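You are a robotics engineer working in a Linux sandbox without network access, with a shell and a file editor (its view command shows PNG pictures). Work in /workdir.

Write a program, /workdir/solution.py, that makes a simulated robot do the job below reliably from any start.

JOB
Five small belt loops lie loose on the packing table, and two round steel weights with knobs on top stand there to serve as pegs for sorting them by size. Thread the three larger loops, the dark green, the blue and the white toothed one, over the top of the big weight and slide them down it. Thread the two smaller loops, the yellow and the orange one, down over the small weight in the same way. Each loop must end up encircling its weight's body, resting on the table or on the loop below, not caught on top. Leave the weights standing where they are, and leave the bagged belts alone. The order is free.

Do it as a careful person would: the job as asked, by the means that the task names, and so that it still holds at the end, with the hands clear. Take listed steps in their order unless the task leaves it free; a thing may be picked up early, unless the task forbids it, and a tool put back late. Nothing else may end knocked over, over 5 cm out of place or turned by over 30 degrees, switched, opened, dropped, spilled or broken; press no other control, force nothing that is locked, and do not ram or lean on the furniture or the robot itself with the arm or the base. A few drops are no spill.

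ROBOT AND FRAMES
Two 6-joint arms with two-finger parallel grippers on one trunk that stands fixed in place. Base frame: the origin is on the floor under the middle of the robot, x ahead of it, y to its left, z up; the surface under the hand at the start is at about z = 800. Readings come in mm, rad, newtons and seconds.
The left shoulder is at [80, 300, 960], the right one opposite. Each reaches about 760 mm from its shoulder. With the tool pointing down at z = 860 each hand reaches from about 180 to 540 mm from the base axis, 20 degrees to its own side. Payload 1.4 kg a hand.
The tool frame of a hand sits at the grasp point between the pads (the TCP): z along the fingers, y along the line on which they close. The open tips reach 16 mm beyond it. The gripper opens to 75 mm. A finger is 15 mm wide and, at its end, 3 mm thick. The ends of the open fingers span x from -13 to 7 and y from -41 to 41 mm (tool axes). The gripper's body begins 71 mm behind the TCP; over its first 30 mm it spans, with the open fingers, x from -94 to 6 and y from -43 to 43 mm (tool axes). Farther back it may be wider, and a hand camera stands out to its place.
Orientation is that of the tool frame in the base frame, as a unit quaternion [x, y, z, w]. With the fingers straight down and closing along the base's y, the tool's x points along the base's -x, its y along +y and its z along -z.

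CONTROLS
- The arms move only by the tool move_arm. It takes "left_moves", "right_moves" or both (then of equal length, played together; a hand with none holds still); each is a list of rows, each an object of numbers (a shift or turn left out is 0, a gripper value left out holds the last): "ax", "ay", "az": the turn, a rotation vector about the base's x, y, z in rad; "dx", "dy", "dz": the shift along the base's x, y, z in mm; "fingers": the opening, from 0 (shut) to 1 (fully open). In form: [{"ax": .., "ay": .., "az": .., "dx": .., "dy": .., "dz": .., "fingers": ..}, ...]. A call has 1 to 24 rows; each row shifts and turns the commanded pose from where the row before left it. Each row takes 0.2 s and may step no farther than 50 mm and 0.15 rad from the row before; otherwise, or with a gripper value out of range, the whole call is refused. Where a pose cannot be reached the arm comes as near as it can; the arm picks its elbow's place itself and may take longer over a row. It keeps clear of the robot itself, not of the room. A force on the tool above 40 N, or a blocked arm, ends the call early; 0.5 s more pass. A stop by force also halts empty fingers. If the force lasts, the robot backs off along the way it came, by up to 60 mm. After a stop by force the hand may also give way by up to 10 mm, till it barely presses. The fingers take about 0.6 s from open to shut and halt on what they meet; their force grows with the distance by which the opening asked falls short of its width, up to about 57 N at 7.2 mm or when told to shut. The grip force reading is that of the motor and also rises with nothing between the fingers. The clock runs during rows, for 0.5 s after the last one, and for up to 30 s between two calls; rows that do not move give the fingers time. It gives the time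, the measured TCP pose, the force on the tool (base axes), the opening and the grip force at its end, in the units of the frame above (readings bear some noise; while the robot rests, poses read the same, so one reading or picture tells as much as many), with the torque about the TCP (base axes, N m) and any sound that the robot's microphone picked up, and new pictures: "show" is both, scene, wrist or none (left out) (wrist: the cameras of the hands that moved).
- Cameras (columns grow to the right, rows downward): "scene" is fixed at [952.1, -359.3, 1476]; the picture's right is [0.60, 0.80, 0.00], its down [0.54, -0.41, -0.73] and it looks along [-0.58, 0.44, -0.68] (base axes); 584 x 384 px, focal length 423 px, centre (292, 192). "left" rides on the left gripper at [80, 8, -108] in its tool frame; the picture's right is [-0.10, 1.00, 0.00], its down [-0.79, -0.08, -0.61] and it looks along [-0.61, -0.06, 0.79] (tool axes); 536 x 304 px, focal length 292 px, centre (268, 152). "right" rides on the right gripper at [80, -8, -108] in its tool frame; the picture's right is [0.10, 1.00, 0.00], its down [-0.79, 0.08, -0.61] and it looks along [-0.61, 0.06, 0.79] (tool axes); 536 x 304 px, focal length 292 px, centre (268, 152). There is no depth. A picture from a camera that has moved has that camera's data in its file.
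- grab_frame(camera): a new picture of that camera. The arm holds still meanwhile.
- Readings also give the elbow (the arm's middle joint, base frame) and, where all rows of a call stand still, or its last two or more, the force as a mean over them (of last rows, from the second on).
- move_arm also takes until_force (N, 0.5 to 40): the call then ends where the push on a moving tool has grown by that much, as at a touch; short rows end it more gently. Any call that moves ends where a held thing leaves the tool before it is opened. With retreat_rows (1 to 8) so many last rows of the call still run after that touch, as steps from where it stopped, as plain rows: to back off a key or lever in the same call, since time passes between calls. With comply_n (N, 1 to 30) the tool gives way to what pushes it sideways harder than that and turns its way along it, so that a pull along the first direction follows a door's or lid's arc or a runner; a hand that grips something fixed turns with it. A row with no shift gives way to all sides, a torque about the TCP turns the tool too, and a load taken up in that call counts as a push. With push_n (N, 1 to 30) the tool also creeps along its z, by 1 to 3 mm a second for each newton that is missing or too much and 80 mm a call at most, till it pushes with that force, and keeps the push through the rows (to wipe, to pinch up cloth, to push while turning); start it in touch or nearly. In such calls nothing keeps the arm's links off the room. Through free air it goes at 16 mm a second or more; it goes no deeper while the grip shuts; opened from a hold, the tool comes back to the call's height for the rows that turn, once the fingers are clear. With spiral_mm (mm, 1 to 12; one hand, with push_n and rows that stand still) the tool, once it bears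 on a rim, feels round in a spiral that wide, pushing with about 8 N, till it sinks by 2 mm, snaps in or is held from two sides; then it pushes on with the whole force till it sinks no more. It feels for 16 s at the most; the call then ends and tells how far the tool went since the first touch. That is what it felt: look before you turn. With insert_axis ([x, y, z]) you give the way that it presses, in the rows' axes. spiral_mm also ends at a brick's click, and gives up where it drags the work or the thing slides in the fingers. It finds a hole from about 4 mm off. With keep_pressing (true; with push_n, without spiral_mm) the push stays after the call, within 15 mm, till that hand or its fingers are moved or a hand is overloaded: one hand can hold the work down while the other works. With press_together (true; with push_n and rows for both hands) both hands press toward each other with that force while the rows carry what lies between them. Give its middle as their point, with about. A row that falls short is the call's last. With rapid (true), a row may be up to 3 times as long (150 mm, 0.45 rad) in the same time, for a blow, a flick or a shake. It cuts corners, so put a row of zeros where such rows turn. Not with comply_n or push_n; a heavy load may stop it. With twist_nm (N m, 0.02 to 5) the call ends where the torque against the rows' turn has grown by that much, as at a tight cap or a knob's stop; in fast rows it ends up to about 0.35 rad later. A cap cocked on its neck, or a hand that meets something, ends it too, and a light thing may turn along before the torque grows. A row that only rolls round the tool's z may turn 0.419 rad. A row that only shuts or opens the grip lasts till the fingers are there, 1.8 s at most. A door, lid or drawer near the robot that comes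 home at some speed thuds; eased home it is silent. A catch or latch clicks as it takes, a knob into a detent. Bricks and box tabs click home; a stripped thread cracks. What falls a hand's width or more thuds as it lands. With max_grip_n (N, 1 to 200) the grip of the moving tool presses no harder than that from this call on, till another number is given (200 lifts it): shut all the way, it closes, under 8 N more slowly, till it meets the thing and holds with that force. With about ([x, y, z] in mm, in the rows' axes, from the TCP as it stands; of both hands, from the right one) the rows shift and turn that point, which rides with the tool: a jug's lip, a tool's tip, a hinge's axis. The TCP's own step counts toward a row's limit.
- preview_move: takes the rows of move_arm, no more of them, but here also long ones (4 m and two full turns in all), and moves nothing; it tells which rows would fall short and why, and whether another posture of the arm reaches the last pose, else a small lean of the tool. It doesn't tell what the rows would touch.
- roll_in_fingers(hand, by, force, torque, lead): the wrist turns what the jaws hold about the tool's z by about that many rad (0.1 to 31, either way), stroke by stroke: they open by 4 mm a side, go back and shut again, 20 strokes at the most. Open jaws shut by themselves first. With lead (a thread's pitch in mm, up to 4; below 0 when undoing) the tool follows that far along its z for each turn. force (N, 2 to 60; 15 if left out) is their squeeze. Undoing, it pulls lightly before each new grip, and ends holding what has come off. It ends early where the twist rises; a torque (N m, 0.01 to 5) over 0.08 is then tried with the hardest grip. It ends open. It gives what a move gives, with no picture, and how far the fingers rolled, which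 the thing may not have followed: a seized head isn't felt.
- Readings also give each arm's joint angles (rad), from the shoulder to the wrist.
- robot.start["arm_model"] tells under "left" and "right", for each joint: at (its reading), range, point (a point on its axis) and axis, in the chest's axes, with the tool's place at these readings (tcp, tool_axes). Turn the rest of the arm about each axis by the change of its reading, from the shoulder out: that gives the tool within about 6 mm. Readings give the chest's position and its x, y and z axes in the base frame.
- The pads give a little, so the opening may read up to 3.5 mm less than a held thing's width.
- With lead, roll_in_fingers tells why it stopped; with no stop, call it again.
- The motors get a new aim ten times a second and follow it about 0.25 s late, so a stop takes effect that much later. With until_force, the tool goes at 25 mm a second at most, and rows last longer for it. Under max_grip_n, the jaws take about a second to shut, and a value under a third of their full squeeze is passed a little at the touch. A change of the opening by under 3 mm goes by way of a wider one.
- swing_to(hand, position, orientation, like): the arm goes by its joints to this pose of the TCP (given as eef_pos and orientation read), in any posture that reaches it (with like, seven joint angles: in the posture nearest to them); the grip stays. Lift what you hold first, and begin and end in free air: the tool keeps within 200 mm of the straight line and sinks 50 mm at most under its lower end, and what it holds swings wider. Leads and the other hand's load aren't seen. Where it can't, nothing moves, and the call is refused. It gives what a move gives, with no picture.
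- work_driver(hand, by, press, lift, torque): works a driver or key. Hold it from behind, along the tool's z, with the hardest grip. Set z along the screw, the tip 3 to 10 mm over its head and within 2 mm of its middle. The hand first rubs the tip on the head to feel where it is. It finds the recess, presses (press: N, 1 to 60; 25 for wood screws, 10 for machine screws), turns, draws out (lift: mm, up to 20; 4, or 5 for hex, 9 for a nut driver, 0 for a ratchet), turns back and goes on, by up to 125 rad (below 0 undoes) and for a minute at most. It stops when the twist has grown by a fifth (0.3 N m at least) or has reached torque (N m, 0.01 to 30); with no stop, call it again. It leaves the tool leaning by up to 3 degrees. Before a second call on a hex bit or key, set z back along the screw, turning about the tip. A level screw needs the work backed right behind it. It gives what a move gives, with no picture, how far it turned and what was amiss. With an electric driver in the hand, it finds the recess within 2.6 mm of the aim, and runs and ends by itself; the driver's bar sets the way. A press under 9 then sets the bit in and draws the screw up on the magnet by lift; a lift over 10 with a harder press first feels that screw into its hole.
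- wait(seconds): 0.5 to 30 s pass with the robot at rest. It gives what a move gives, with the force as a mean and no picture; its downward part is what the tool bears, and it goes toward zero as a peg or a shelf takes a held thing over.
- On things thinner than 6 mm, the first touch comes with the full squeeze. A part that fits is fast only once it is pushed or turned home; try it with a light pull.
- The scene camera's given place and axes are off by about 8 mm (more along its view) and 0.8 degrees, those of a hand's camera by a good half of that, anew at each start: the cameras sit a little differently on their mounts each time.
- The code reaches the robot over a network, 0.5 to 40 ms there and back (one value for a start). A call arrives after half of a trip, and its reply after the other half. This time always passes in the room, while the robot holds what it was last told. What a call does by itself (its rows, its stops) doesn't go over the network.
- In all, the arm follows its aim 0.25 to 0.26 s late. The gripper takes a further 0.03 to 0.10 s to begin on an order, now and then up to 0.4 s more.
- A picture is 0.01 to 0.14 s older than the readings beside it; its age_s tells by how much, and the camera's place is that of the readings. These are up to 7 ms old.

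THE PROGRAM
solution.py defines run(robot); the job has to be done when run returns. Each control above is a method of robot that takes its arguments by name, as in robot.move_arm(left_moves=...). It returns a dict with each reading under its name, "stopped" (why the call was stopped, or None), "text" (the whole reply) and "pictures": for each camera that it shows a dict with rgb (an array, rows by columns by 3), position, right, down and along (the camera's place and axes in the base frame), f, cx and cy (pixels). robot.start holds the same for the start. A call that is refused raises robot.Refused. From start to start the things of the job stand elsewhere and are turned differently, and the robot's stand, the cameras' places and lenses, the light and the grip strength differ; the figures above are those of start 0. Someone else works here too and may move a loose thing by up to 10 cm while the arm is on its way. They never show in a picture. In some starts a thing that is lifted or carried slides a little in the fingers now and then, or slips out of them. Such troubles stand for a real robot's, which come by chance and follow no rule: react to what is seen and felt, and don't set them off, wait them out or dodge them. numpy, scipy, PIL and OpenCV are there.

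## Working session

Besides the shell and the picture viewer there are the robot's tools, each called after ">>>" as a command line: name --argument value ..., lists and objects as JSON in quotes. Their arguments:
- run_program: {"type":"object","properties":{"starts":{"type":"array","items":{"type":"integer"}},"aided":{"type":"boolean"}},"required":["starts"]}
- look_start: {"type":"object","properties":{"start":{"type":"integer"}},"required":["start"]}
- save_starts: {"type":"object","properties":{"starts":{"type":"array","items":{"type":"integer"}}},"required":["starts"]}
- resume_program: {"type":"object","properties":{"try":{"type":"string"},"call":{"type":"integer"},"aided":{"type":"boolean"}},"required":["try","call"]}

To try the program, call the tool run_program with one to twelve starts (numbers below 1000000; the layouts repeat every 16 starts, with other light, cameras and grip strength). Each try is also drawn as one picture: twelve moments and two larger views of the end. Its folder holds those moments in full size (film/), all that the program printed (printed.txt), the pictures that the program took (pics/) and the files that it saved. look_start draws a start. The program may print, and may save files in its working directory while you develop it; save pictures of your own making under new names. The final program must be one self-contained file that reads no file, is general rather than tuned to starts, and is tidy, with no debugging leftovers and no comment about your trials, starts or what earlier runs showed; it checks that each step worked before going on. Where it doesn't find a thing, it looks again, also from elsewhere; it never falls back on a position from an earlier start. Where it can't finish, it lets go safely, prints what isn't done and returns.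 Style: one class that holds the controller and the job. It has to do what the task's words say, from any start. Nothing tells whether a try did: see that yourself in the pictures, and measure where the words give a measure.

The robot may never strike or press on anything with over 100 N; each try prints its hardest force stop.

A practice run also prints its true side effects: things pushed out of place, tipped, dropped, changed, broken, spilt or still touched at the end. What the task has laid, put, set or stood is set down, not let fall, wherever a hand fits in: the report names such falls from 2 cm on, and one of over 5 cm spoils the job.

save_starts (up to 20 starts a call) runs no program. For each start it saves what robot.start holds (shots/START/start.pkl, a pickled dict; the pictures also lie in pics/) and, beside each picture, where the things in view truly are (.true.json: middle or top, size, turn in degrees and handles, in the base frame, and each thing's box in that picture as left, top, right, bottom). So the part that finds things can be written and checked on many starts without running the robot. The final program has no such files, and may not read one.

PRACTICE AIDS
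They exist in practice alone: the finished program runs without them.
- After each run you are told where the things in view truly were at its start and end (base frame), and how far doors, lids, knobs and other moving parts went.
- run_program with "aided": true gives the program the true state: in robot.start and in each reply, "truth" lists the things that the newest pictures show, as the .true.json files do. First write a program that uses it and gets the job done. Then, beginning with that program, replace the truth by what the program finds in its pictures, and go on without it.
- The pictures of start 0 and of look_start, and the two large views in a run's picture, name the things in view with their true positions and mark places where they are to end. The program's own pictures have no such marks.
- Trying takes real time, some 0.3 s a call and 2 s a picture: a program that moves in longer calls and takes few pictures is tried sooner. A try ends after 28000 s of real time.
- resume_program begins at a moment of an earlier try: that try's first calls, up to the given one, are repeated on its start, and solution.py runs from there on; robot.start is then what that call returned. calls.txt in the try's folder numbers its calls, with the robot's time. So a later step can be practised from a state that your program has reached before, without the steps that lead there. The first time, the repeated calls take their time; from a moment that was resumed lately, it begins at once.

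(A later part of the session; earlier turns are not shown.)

View /workdir/view/s.png

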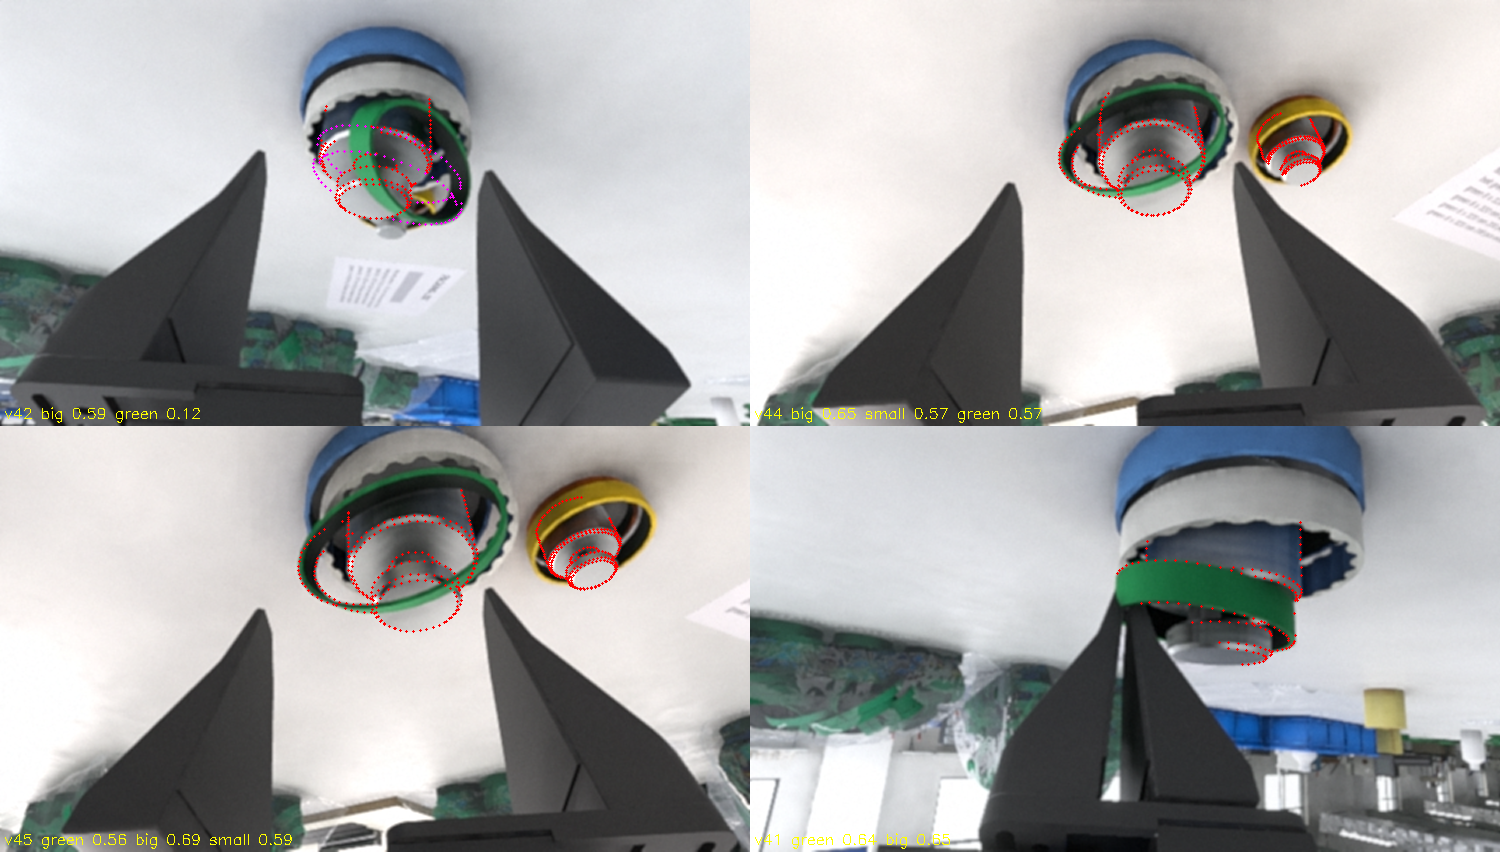

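```bash
cd /workdir && ls && wc -l src/*.py && cat src/a_head.py src/b_vision.py
```

```text
__pycache__
dev
pics
runs
shots
solution.py
src
start0
view
  147 src/a_head.py
  298 src/b_vision.py
  134 src/c_arm.py
  490 src/d_job.py
    4 src/z_tail.py
 1073 total
"""Sort five belt loops onto two check weights.

Each loop is pinched by its wall, carried over its weight and lowered under
the hand camera, which sees loop and weight together. Lengths are in mm, poses
are 4 x 4 matrices, and a thing's frame lies in the middle of its underside.
"""
import cv2
import numpy as np
from numpy.linalg import inv, norm
from scipy.spatial.transform import Rotation

TABLE = 800.0
HANDS = {"left": 1, "right": -1}

# The loops in the order of work: outer half axes, height, wall thickness, how much of the
# visible hole is not to be counted on, hue in degrees, and the weight that each goes on.
LOOPS = {
    "blue": dict(axes=(45, 45), height=15.5, wall=2.3, sag=5.7, hue=212, weight="big"),
    "white": dict(axes=(45, 45), height=16.0, wall=3.7, sag=5.2, hue=215, weight="big"),
    "orange": dict(axes=(27, 27), height=7.6, wall=2.3, sag=3.3, hue=22, weight="small"),
    "yellow": dict(axes=(30, 30), height=11.8, wall=2.3, sag=3.7, hue=48, weight="small"),
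    "green": dict(axes=(41.5, 24.7), height=12.6, wall=2.3, sag=0.7, hue=140, weight="big"),
}
# Radius and height of the rims of a weight: foot, shoulder, neck and knob.
RIMS = np.array([(28.9, 1.5), (28.9, 42.4), (27.3, 44.1), (11.2, 44.6), (11.2, 57.2),
                 (18.7, 57.3), (18.7, 64.3), (17.0, 66.0)])
WEIGHTS = {name: dict(axes=(28.9 * scale,) * 2, height=66 * scale, shoulder=44.1 * scale,
                      knob=18.7 * scale, rims=RIMS * scale)
           for name, scale in (("big", 1.0), ("small", 0.585))}
THINGS = {**LOOPS, **WEIGHTS}

UP = np.array([0.0, 0.0, 1.0])
DOWN = np.diag([-1.0, 1.0, -1.0, 1.0])
TIP = np.array([7.0, 0.0, 16.0])    # the corner of the fingertips that is lowest when the tool leans
PAD = np.array([1.0, 0.0, 12.0])    # the point of the pads that takes a loop's wall
DEPTH = 8.0                         # how far the fingertips reach down the wall
GAPE = 30.0                         # opening with which the fingers straddle a wall
EASE = 5.0                          # by how much they open to let go
OPEN = 75.0
TRAVEL = TABLE + 86                 # height at which the tool and its load pass over everything
LEANS = np.radians([0, 6, 12, 18, 24, 30, 35, 40, 44, 47])
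REACH = 740.0                       # distance from a shoulder up to which things are looked for
WEIGHT_FIT = 0.58                   # share of its outline that must fit for a weight in a new place
NEVER = 1000.0                      # cost of what cannot be done
PATIENCE = 10                       # setbacks after which a loop is given up
STEPS = 90                          # steps after which the job is given up

SCALE = np.array([1, 1, 1, 80, 80, 80])    # weighs shifts against turns
JOINTS = [0, 1, 3, 4, 5, 6]
# How far a joint's command runs ahead of it against friction, turning up and down; a first guess.
LEAD = np.array([[2.5, 13, 8, 5, 4, 4.5], [-2.5, -17, -8, -6, -4, -4.5]]) / 1000


def rigid(shift=(0, 0, 0), turn=(0, 0, 0)):
    """Pose, or stack of poses, from shifts and rotation vectors."""
    shift, turn = np.broadcast_arrays(np.array(shift, float), np.array(turn, float))
    pose = np.tile(np.eye(4), shift.shape[:-1] + (1, 1))
    matrices = Rotation.from_rotvec(np.array(turn).reshape(-1, 3)).as_matrix()
    pose[..., :3, :3] = matrices.reshape(shift.shape + (3,))
    pose[..., :3, 3] = shift
    return pose


def offset(pose, origin):
    """Shift and rotation vector, in base axes, that lead from origin to pose."""
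    turn = pose[..., :3, :3] @ origin[..., :3, :3].swapaxes(-1, -2)
    turn = Rotation.from_matrix(turn.reshape(-1, 3, 3)).as_rotvec().reshape(turn.shape[:-1])
    return np.concatenate([pose[..., :3, 3] - origin[..., :3, 3], turn], axis=-1)


def displaced(pose, change):
    """The pose shifted and turned about its own origin: the inverse of offset."""
    change = np.asarray(change, float)
    result = rigid(turn=change[..., 3:]) @ pose
    result[..., :3, 3] = pose[..., :3, 3] + change[..., :3]
    return result


def apply(pose, points):
    return points @ pose[..., :3, :3].swapaxes(-1, -2) + pose[..., None, :3, 3]


def flat(spot, yaw=0.0, height=0.0):
    """Level pose, or stack of poses, over a spot of the table."""
    shift = np.array(spot, float)[..., [0, 1, 1]] * (1, 1, 0) + np.multiply.outer(TABLE + height, UP)
    return rigid(shift, np.multiply.outer(yaw, UP))


def leaning(lean):
    """Tool poses whose fingers point down and, by these angles, along x."""
    return rigid(turn=np.multiply.outer(lean, (0, -1, 0))) @ DOWN


def heading(pose):
    """The angle of a pose about the vertical; for a tool, the way that it leans."""
    return np.arctan2(-pose[..., 0, 1], pose[..., 1, 1])


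def tilt(pose):
    return np.arccos(np.minimum(np.abs(pose[..., 2, 2]), 1))


def nearer(spot):
    return "left" if spot[1] > 0 else "right"


def lattice(*coordinates):
    return np.stack(np.meshgrid(*coordinates, indexing="ij"), axis=-1).reshape(-1, len(coordinates))


def ramp(value, low, high):
    return np.clip((value - low) / (high - low), 0, 1)


def sample(image, pixels):
    """Bilinear samples of an image at a two-dimensional array of (column, row) pairs."""
    return cv2.remap(image, pixels.astype(np.float32), None, cv2.INTER_LINEAR)


class Setback(Exception):
    """A step did not work out; the message tells how."""


class LoopSorter:
    """The controller of both arms and the job."""

    def __init__(self, robot):
        self.robot, self.start, self.reading = robot, robot.start, robot.start
        self.random = np.random.default_rng(0)
        self.command = {hand: self.measured(hand) for hand in HANDS}
        self.lead = {hand: LEAD.copy() for hand in HANDS}
        self.fix = {hand: np.zeros(6) for hand in HANDS}    # from the tool as read to the tool as seen
        self.doubt = dict.fromkeys(HANDS, 16.0)             # how far off that still may be
        self.seats = {hand: [] for hand in HANDS}           # measured places of the camera on the tool
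        self.parked = set()
        self.place = {}                                     # pose of each thing that has been found
        self.stand = {}                                     # where each weight was last seen from close by
        self.refuted = []                                   # things and places where they proved not to be
        self.missed = []                                    # tool poses at which a pinch failed
        self.threaded = []
        self.held = None                                    # name of the loop in the fingers
        self.holder = None
        self.grasp = None                                   # its pose in the tool's frame
        self.attempts = 0                                   # tries at threading that are left to this grip
        self.moves = dict.fromkeys(LOOPS, 0)                # how often each loop was set aside
        self.setbacks = dict.fromkeys(LOOPS, 0)

    # ---------------------------------------------------------------- shapes

    @staticmethod
    def distance(name, points):
        """Rough signed distance from points, in a thing's frame, to that thing."""
        thing = THINGS[name]
        x, y, z = np.moveaxis(points, -1, 0)
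        if name in WEIGHTS:
            beside = np.hypot(x, y) - np.interp(z, thing["rims"][:, 1], thing["rims"][:, 0])
            over_body = np.maximum(np.hypot(x, y) - thing["axes"][0], z - thing["shoulder"])
            beside = np.where(z > thing["shoulder"], np.minimum(beside, over_body), beside)
        else:
            a, b = thing["axes"]
            scale = np.hypot(x / a, y / b) + 1e-9
            outside = (scale - 1) * scale / (np.hypot(x / a ** 2, y / b ** 2) + 1e-9 / b)
            beside = np.maximum(outside, -outside - thing["wall"])
        return np.maximum(beside, np.maximum(z - thing["height"], -z))

    @staticmethod
    def thickness(up):
        """Thickness of a finger at this distance from its end."""
        return 3 + 0.4 * up + 0.3 * np.maximum(up - 20, 0)

    def hull(self, opening, whole=True):
        """Points on the fingers and, if whole, on the gripper's body and camera; tool frame."""
        up, along, side, depth = lattice(np.arange(0, 70, 4.0), np.linspace(0, 1, 5), (-1, 1), (0, 1)).T
        fingers = np.c_[TIP[0] - along * (15 + 0.8 * up),
                        side * (opening / 2 + depth * self.thickness(up)), TIP[2] - up]
        body = lattice(np.linspace(-94, 6, 4), np.linspace(-45, 45, 4), (-71, -105, -140))
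        camera = lattice((35, 65, 98), (-28, 0, 28), (-100, -125))
        return np.r_[fingers, body, camera] if whole else fingers

    @staticmethod
    def rim(name, inset=0.0):
        """Points round a loop's underside, in its frame."""
        angle = np.radians(np.arange(0, 360, 10))
        return np.c_[np.c_[np.cos(angle), np.sin(angle)] * np.subtract(LOOPS[name]["axes"], inset), 0 * angle]

    @staticmethod
    def contour(name, eye):
        """Edge points of a thing seen from eye, in its frame.

        Rows hold the point, a point farther along the edge, a point on the edge's coloured
        side, and the cue that marks this side: 0 none, 1 the hue, 2 the hue or the dark lining.
        """
        thing = THINGS[name]
        a, b = thing["axes"]

        def at(angle, inset, z):
            return np.c_[(a - inset) * np.cos(angle), (b - inset) * np.sin(angle), z + 0 * angle]

        if name in WEIGHTS:
            rims = [(a - r, z, 0, 0, (0, 0)) for r, z in thing["rims"]]
            flank, flank_cue = thing["rims"][1, 1], 0
        else:
            flank, wall = thing["height"], thing["wall"]
            if name == "white":
                inset, cues, flank_cue = wall, [(0, -1), (-1, 0), (0, 1), (-1, 1)], 0
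            else:
                inset, cues, flank_cue = wall / 2, [(1, -1), (-1, 2), (1, -1), (-1, 2)], 1
            rims = [(d, z, inset, abs(z - 1.2), cue) for (d, z), cue in
                    zip([(0, 0), (0, flank), (wall, flank), (wall, 0)], cues)]
        rows = []
        for inset, z, marked_inset, marked_z, (near_cue, far_cue) in rims:
            count = int(np.clip(60 * (a - inset) / a, 24, 60))
            angle = (np.arange(count) + 0.5) * 2 * np.pi / count
            point, ahead = at(angle, inset, z), at(angle + 0.02, inset, z)
            cue = np.where(np.cross(ahead - point, eye - point)[:, 2] < 0, near_cue, far_cue)
            rows.append(np.c_[point, ahead, at(angle, marked_inset, marked_z), cue][cue >= 0])
        half = np.arccos(min(1, 1 / np.hypot(eye[0] / a, eye[1] / b)))
        z = np.linspace(0.15, 0.85, max(2, int(8 * flank / a))) * flank
        for side in (-half, half):
            angle = np.arctan2(eye[1] / b, eye[0] / a) + side + 0 * z
            rows.append(np.c_[at(angle, 0, z), at(angle, 0, z + 1), at(angle, 1, z), flank_cue + 0 * z])
        return np.vstack(rows)

    # ---------------------------------------------------------------- seeing

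    def view(self, picture, hand=None):
        """A picture in the table's white, with the best known pose of its camera."""
        rgb = picture["rgb"].astype(np.float32)
        grey = rgb.mean(axis=2)
        plain = (np.ptp(rgb, axis=2) < 0.2 * (grey + 20)) & (grey >= np.percentile(grey, 55))
        image = cv2.GaussianBlur(rgb / np.median(rgb[plain], axis=0), (0, 0), 0.7)
        pose = rigid(picture["position"])
        axes = np.c_[picture["right"], picture["down"], picture["along"]]
        pose[:3, :3] = Rotation.from_matrix(axes).as_matrix()
        view = dict(image=image, hsv=cv2.cvtColor(image, cv2.COLOR_RGB2HSV), pose=pose, hand=hand,
                    f=picture["f"], centre=np.array([picture["cx"], picture["cy"]]) - 0.5,
                    near=pose[2, 3] < TABLE + 300)
        if hand:
            view["pose"] = inv(self.measured(hand)) @ pose
            self.align(view)
            view["tool"] = self.tool(hand)
            view["pose"] = view["tool"] @ view["pose"]
        return view

    def align(self, view):
        """Correct a hand camera's place, in the tool's frame, by the tips of the open fingers."""
        opening, seats = self.opening(view["hand"]), self.seats[view["hand"]]
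        if opening > OPEN - 5:
            tips = TIP - 2.4 * UP + np.outer((-1, 1), (0, opening / 2 + 1.5, 0))
            pixels = self.project(view, tips)[:, None] + lattice(*[np.arange(-25, 25.1, 0.5)] * 2)
            dark, arc = ramp(view["hsv"][..., 2], 0.7, 0.3), np.radians(np.arange(0, 181, 30))
            within, around = (np.mean([sample(dark, pixels + step) for step in steps], axis=0) for steps in
                              ([(0, 1), (0, 3), (0, 6)], np.c_[5 * np.cos(arc), -3 * np.sin(arc)]))
            rays = (pixels[(0, 1), (within - around).argmax(axis=1)] - view["centre"]) / view["f"]
            planes = np.vstack([np.c_[np.eye(2), -ray] for ray in rays]) @ view["pose"][:3, :3].T
            seat, misfit = np.linalg.lstsq(planes, (planes * tips.repeat(2, axis=0)).sum(axis=1), None)[:2]
            if (within - around).max(axis=1).min() > 0.85 and misfit.sum() < 1:
                seats.append(seat)
        if seats:
            view["pose"][:3, 3] = np.median(seats, axis=0)

    @staticmethod
    def project(view, points):
        local = apply(inv(view["pose"]), points)
        return view["f"] * local[..., :2] / np.maximum(local[..., 2:], 1) + view["centre"]

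    @staticmethod
    def cues(view, name):
        """Two maps: where the picture has the thing's hue, and where that or a dark lining."""
        if name not in view:
            hue, saturation, value = cv2.split(view["hsv"])
            tint = 0 * hue
            if name in LOOPS:
                away = np.abs((hue - LOOPS[name]["hue"] + 180) % 360 - 180)
                pale, dim = 0.15 if view["near"] else 0.07, 0.04 if name == "white" else 0.1
                tint = ramp(saturation, pale, 2.3 * pale) * ramp(value, dim, 2 * dim) * ramp(away, 24, 12)
            view[name] = np.dstack([tint, np.maximum(tint, ramp(value, 0.42, 0.25))])
        return view[name]

    def outline(self, view, name, pose, occlusion=True):
        """Visible edge points of a thing: base points, pixels, outward normals and cues."""
        eye = view["pose"][:3, 3]
        rows = self.contour(name, apply(inv(pose), eye[None])[0])
        points, ahead, marked = (apply(pose, rows[:, i:i + 3]) for i in (0, 3, 6))
        pixels = self.project(view, points)
        normals = (self.project(view, ahead) - pixels)[:, ::-1] * (1, -1)
        normals /= norm(normals, axis=1, keepdims=True) + 1e-9
        normals[((self.project(view, marked) - pixels) * normals).sum(axis=1) > 0] *= -1
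        toward = (eye - points) / norm(eye - points, axis=1, keepdims=True)
        rays = points[:, None] + toward[:, None] * np.arange(1.5, 110, 0.9)[:, None]
        seen = self.distance(name, apply(inv(pose), rays)).min(axis=1) > -0.3
        if occlusion:
            size = view["image"].shape[1::-1]
            seen &= ((pixels > 4) & (pixels < np.subtract(size, 5))).all(axis=1)
            rays = points[:, None] + toward[:, None] * np.arange(1.5, 190, 2)[:, None]
            for other, place in self.place.items():
                if other != name and norm(rays[:, ::4] - place[:3, 3], axis=2).min() < 75:
                    seen &= self.distance(other, apply(inv(place), rays)).min(axis=1) > 0.6
        if occlusion and view["hand"]:
            rays = eye - toward[:, None] * np.minimum(
                np.arange(30, 160, 2.0), norm(eye - points, axis=1)[:, None])[..., None]
            x, y, z = np.moveaxis(apply(inv(view["tool"]), rays), -1, 0)
            up, out = TIP[2] + 3 - z, np.abs(y) - self.opening(view["hand"]) / 2
            finger = (out > -3) & (out < self.thickness(up) + 2) | (up > 80)
            seen &= ~(finger & (up > 0) & (x < TIP[0] + 3) & (x > -8 - up)).any(axis=1)
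        return points[seen], pixels[seen], normals[seen], rows[seen, 9].astype(int)

    def exposure(self, view, name, pose):
        """The share of a thing's outline that is in the picture and not hidden."""
        return len(self.outline(view, name, pose)[0]) / (len(self.outline(view, name, pose, False)[0]) + 1)

    def edges(self, view, name, pixels, normals, cue, reach):
        """For each outline point, the offset to the fitting edge within reach, and its weight."""
        steps = np.arange(-reach - 2.5, reach + 2.6, 0.5)
        lines = pixels[:, None] + normals[:, None] * steps[:, None]
        across = 1.5 * (normals[:, ::-1] * (1, -1))[:, None]
        colour, mark = (sum(sample(image, lines + side * across) for side in (-1, 0, 1)) / 3
                        for image in (view["image"], self.cues(view, name)))
        each, steps = np.arange(len(pixels)), steps[5:-5]
        mark = mark[each, :, np.maximum(cue - 1, 0)]
        rise = np.maximum(mark[:, :-10], mark[:, 3:-7]) - mark[:, 10:]
        gate = np.where(cue[:, None] > 0, ramp(rise, 0.15, 0.65), 1)
        trend = colour[:, 8:] - colour[:, :-8]
        trend /= np.sqrt(3) * norm(trend, axis=2, keepdims=True) + 1e-6
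        slope = np.maximum(((colour[:, 5:-3] - colour[:, 3:-5]) * trend).sum(axis=2), 0)
        before, middle, after = slope[:, :-2], slope[:, 1:-1], slope[:, 2:]
        strength = np.where(cue[:, None] > 0, middle, np.sqrt(np.minimum(middle, 0.08)))
        merit = gate * strength * (middle > before) * (middle >= after) * np.exp(-(steps / reach) ** 2)
        best = each, merit.argmax(axis=1)
        bend = np.minimum(before[best] - 2 * middle[best] + after[best], -1e-9)
        shift = steps[best[1]] + np.clip(0.25 * (before[best] - after[best]) / bend, -0.5, 0.5)
        weight = np.where(cue > 0, ramp(middle[best], 0.015, 0.055), ramp(middle[best], 0.005, 0.02))
        return shift, weight * gate[best] * (merit[best] > 0)

    def refine(self, view, name, pose, prior, spread, reaches):
        """Pull a thing's outline onto the edges; gives the pose and the share that fits."""
        for reach in reaches:
            points, pixels, normals, cue = self.outline(view, name, pose)
            if len(points) < 30:
                return pose, 0.0
            shift, weight = self.edges(view, name, pixels, normals, cue, reach)
            trust = weight * np.where(cue > 0, 1, 0.6)
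            pull = np.stack([((self.project(view, points + 0.1 * axis) - pixels) * normals).sum(axis=1)
                             for axis in np.eye(3)], axis=1) / 0.1
            jacobian = np.c_[pull, np.cross(points - pose[:3, 3], pull)]
            change = np.zeros(6)
            for _ in range(8):
                rest = shift - jacobian @ change
                weighted = jacobian.T * trust / (1 + (rest / (0.4 * reach)) ** 2)
                change = np.linalg.solve(weighted @ jacobian + np.diag(spread ** -2),
                                         weighted @ shift - offset(pose, prior) / spread ** 2)
            pose = displaced(pose, change)
        slack = np.where((name == "white") & (cue > 0), 2.0, 1.2)
        return pose, float((weight * np.exp(-(rest / slack) ** 2)).sum() / (len(points) + 10))

    def search(self, view, name, prior, spread):
        """The few shifts of the prior pose at which the outline runs best along edges."""
        points, _, normals, cue = self.outline(view, name, prior, occlusion=False)
        if name in LOOPS:
            points, normals = points[cue > 0], normals[cue > 0]
        if len(points) < 10:
            return []
        pixel = norm(prior[:3, 3] - view["pose"][:3, 3]) / view["f"]
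        tint, lined = cv2.split(self.cues(view, name))
        if name in LOOPS:
            blur = float(np.clip(1.5 / pixel, 1, 3))
            nearby = cv2.dilate(tint, np.ones((int(20 / pixel) + 1,) * 2))
            field = cv2.GaussianBlur(tint if name == "white" else lined * nearby, (0, 0), blur)
        else:
            field = view["image"].mean(axis=2)
        slopes = np.dstack([cv2.Sobel(field, -1, 1, 0), cv2.Sobel(field, -1, 0, 1)]) / 8
        if name in WEIGHTS:
            foreign = np.maximum(lined, ramp(view["hsv"][..., 1], 0.2, 0.35))
            slopes *= 1 - cv2.dilate(foreign, np.ones((5, 5)))[..., None]
        shifts = self.random.standard_normal((6000, 3)) * spread[:3]
        slopes = sample(slopes, self.project(view, points + shifts[:, None]))
        along = (slopes * normals).sum(axis=2)
        if name in LOOPS:
            score = np.clip(-5 * blur * along, 0, 1).mean(axis=1)
        else:
            score = (along ** 2 / ((slopes ** 2).sum(axis=2) + 0.008 ** 2)).mean(axis=1)
        score -= 0.005 * ((shifts / spread[:3]) ** 2).sum(axis=1)
        centres, found = self.project(view, prior[:3, 3] + shifts), []
        for _ in range(3):
            best = score.argmax()
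            found.append(rigid(shifts[best]) @ prior)
            score[norm(centres - centres[best], axis=1) < 4] = -np.inf
        return found

    def match(self, view, name, prior, spread):
        """Best pose of a thing near the prior one, and the share of its outline that fits."""
        spread, ray = np.array(spread, float), prior[:3, 3] - view["pose"][:3, 3]
        reaches = (3, 2, 2, 1.5) if name in WEIGHTS or norm(ray) > 1.2 * view["f"] else (12, 8, 5, 3, 2, 1.5)

        def best(poses):
            fits = [self.refine(view, name, pose, prior, spread, reaches) for pose in poses]
            return max(fits, key=lambda fit: fit[1] - 0.003 * norm(offset(fit[0], prior) / spread) ** 2)

        pose, share = best([prior] + self.search(view, name, prior, spread))
        if name == "white" and view["near"]:
            return best(rigid(np.outer((0, -12, -6, 6, 12), ray / norm(ray))) @ pose)
        return pose, share

    def bare(self, view):
        """Map of where the picture shows nothing but table."""
        _, saturation, value = cv2.split(view["hsv"])
        return ramp(saturation, 0.25, 0.12) * ramp(value, 0.45, 0.65)

    def taken(self, name, spots):
        """Whether these spots were ruled out, or hold another thing that could pass for this one."""
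        alike = [(other, place) for other, place in self.place.items() if other not in (name, self.held)
                 and (name in WEIGHTS and other not in self.threaded or {name, other} == {"white", "blue"})]
        alike += [(other, place) for other, place in self.refuted if other == name]
        return sum((norm(spots[..., :2] - place[:2, 3], axis=-1) < THINGS[other]["axes"][0] + 10)
                   & (spots[..., 2] < place[2, 3] + 9) for other, place in alike) > np.zeros(spots.shape[:-1])

    def candidates(self, view, name):
        """The spots of the table that have most of a thing's colour, the likeliest first."""
        thing, cell = THINGS[name], 4.0
        grid = np.stack(np.meshgrid(np.arange(180, 880, cell), np.arange(-560, 560, cell),
                                    [TABLE]), axis=-1)[:, :, 0]
        pixels = self.project(view, grid + UP * thing["height"] / 2)
        bare = sample(self.bare(view), pixels)
        if name in LOOPS:
            likeness = sample(self.cues(view, name), pixels)[..., 0]
        else:
            _, saturation, value = cv2.split(sample(view["hsv"], pixels))
            level = cv2.morphologyEx(value, cv2.MORPH_CLOSE, np.ones((35, 35)))
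            likeness = ramp(value / (level + 1e-3), 0.92, 0.7) * ramp(value, 0.25, 0.4)
            likeness *= ramp(saturation, 0.25, 0.12)
        size = thing["axes"][0] / cell
        inside = sample(np.ones_like(view["hsv"][..., 0]), pixels)
        around = (cv2.GaussianBlur(bare, (0, 0), size + 4)
                  / (cv2.GaussianBlur(inside, (0, 0), size + 4) + 1e-3))
        score = cv2.GaussianBlur(likeness, (0, 0), 0.8 * size) * ramp(around, 0.5, 0.8)
        score[self.taken(name, grid) | (np.hypot(grid[..., 0] - 80, np.abs(grid[..., 1]) - 300) > REACH)] = 0
        if view["hand"]:
            score[norm(grid - view["pose"][:3, 3], axis=-1) > 430] = 0
        if name in self.stand:
            score[norm(grid - self.stand[name], axis=-1) > 130] = 0
        spots, floor = [], max(0.01, 0.25 * score.max())
        while score.max() > floor:
            spots.append(grid.reshape(-1, 3)[score.argmax()])
            score[norm(grid - spots[-1], axis=-1) < thing["axes"][0] + 20] = 0
        return spots
```

```bash
cd /workdir && cat src/c_arm.py
```

```text
    # ---------------------------------------------------------------- arms

    def measured(self, hand):
        turn = Rotation.from_quat(self.reading[hand + "_orientation"]).as_rotvec()
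        return rigid(self.reading[hand + "_eef_pos"], turn)

    def tool(self, hand):
        return displaced(self.measured(hand), self.fix[hand])

    def opening(self, hand):
        return self.reading[hand + "_opening"]

    def forward(self, hand, angles):
        """Tool poses and Jacobians for rows of joint angles."""
        model = self.start["arm_model"][hand]
        pose, lines = rigid(np.tile(self.start["chest position"], (len(angles), 1))), []
        for joint, angle in zip(JOINTS, angles.T):
            point, axis = np.array(model["point"][joint]), np.array(model["axis"][joint])
            pose = pose @ rigid(point, np.outer(angle - model["at"][joint], axis / norm(axis)))
            lines.append((pose[:, :3, 3], pose[:, :3, :3] @ axis))
            pose = pose @ rigid(-point)
        pose = pose @ rigid(model["tcp"], Rotation.from_matrix(model["tool_axes"]).inv().as_rotvec())
        return pose, np.dstack([np.c_[np.cross(axis, pose[:, :3, 3] - point), axis] for point, axis in lines])

    def solve(self, hand, poses, margin=0.06):
        """Joint angles for a stack of poses as read, and by how much these are missed."""
        model = self.start["arm_model"][hand]
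        low, high = (np.array(model["range"])[JOINTS] + (margin, -margin)).T
        low[2] += 0.35 + 2 * margin
        angles = np.tile(np.array(model["at"])[JOINTS], (len(poses), 1))
        for _ in range(40):
            reached, jacobian = self.forward(hand, angles)
            error, jacobian = offset(poses, reached) * SCALE, jacobian * SCALE[:, None]
            beyond = angles - np.clip(angles, low, high)
            wall = 1e6 * (beyond != 0)
            damping = (30 + 30 * norm(error, axis=1)[:, None] + wall)[:, None] * np.eye(6)
            pull = np.einsum("nij,ni->nj", jacobian, error) - wall * beyond
            step = np.linalg.solve(jacobian.swapaxes(1, 2) @ jacobian + damping, pull[..., None])[..., 0]
            angles += step / np.maximum(1, 3 * norm(step, axis=1))[:, None]
            if np.abs(step).max() < 1e-5:
                break
        return angles, norm(offset(poses, self.forward(hand, angles)[0]) * SCALE, axis=1)

    def bearing(self, hand, spot):
        """Direction from the arm's first joint to a spot."""
        base = np.add(self.start["arm_model"][hand]["point"][0], self.start["chest position"])
        return np.arctan2(spot[..., 1] - base[1], spot[..., 0] - base[0])

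    def play(self, hand, rows, **options):
        """Send rows to one arm, and notice when they were cut short or the load is gone."""
        for first in range(0, len(rows), 24):
            self.reading = self.robot.move_arm(**{hand + "_moves": rows[first:first + 24]}, **options)
            if self.reading["stopped"]:
                self.command[hand] = self.measured(hand)
            if hand == self.holder:
                self.place[self.held] = self.tool(hand) @ self.grasp
                if self.opening(hand) < 0.4:
                    name, self.held, self.holder = self.held, None, None
                    del self.place[name]
                    raise Setback(f"the {name} loop is no longer in the fingers")
            if self.reading["stopped"]:
                raise Setback(self.reading["stopped"])

    def grip(self, hand, opening):
        self.play(hand, [{"fingers": min(1.0, opening / OPEN)}, {"dx": 0.0}])

    def move(self, hand, goal, step=30.0, opening=None, touching=False):
        """Take the tool straight to a pose, leading each joint by its friction.

        Gives the shift that is still missing. Moves that touch nothing teach the leads.
        """
        start = self.measured(hand)
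        change = offset(displaced(goal, -self.fix[hand]), start)
        count = int(max(norm(change[:3]), 350 * norm(change[3:])) / step) + 1
        path = self.solve(hand, displaced(start, np.outer(np.linspace(0, 1, count + 1), change)), 0.05)[0]
        path[0], commanded = self.solve(hand, np.array([start, self.command[hand]]), -0.1)[0]
        leads, ways = [np.clip(commanded - path[0], *self.lead[hand][::-1])], np.zeros(6)
        for turn in np.diff(path, axis=0):
            ways = np.where(np.abs(turn) > 5e-4 / count, np.sign(turn), ways)
            leads.append(np.select([ways > 0, ways < 0], self.lead[hand], leads[-1]))
        rows = []
        for aim in self.forward(hand, (path + leads)[1:])[0]:
            row = offset(aim, self.command[hand])
            parts = int(max(norm(row[:3]) / 48, norm(row[3:]) / 0.14)) + 1
            rows += [dict(zip(("dx", "dy", "dz", "ax", "ay", "az"), map(float, row / parts)))] * parts
            self.command[hand] = aim
        if opening is not None:
            rows[0] = dict(rows[0], fingers=min(1.0, opening / OPEN))
        self.parked.discard(hand)
        self.doubt[hand] = np.hypot(self.doubt[hand], 0.02 * norm(change[:3]) + 5 * norm(change[3:]))
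        self.play(hand, rows + [{"dx": 0.0}])
        if not touching:
            short = path[-1] - self.solve(hand, self.measured(hand)[None], -0.1)[0][0]
            taught = self.lead[hand] + 0.2 * short * np.array([ways > 0, ways < 0])
            self.lead[hand] = np.clip(taught, LEAD - 0.02, LEAD + 0.02)
        return goal[:3, 3] - self.tool(hand)[:3, 3]

    def settle(self, hand, goal, sideways, vertical):
        """Correct the tool's place until it is that near to a pose."""
        for _ in range(6):
            missing = (goal - self.tool(hand))[:3, 3]
            if norm(missing[:2]) < sideways and abs(missing[2]) < vertical:
                return
            self.move(hand, goal, step=8.0)

    def raised(self, hand, pose):
        """The tool's pose, lifted where need be so that it and its load are at travel height."""
        points = self.hull(OPEN)
        if hand == self.holder:
            points = np.r_[points, apply(self.grasp, self.rim(self.held))]
        return rigid(UP * max(0.0, TRAVEL - apply(pose, points)[:, 2].min())) @ pose

    def rise(self, hand):
        pose = self.tool(hand)
        if self.raised(hand, pose)[2, 3] > pose[2, 3] + 6:
            self.move(hand, self.raised(hand, pose), step=12.0)

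    def travel(self, hand, goal, opening=None):
        """Go over everything to a pose, or to the travel height above it."""
        for other in HANDS:
            if other != hand:
                self.park(other)
        self.rise(hand)
        if norm(self.move(hand, self.raised(hand, goal), opening=opening)) > 40:
            raise Setback(f"the {hand} hand did not get where it was sent")

    def park(self, hand):
        """Take a hand out of the other's way and out of the scene camera's view of the table."""
        if hand not in self.parked:
            side = HANDS[hand]
            self.rise(hand)
            self.move(hand, flat((300, 380 * side), 0.3 * side, 150) @ DOWN)
            self.parked.add(hand)
```

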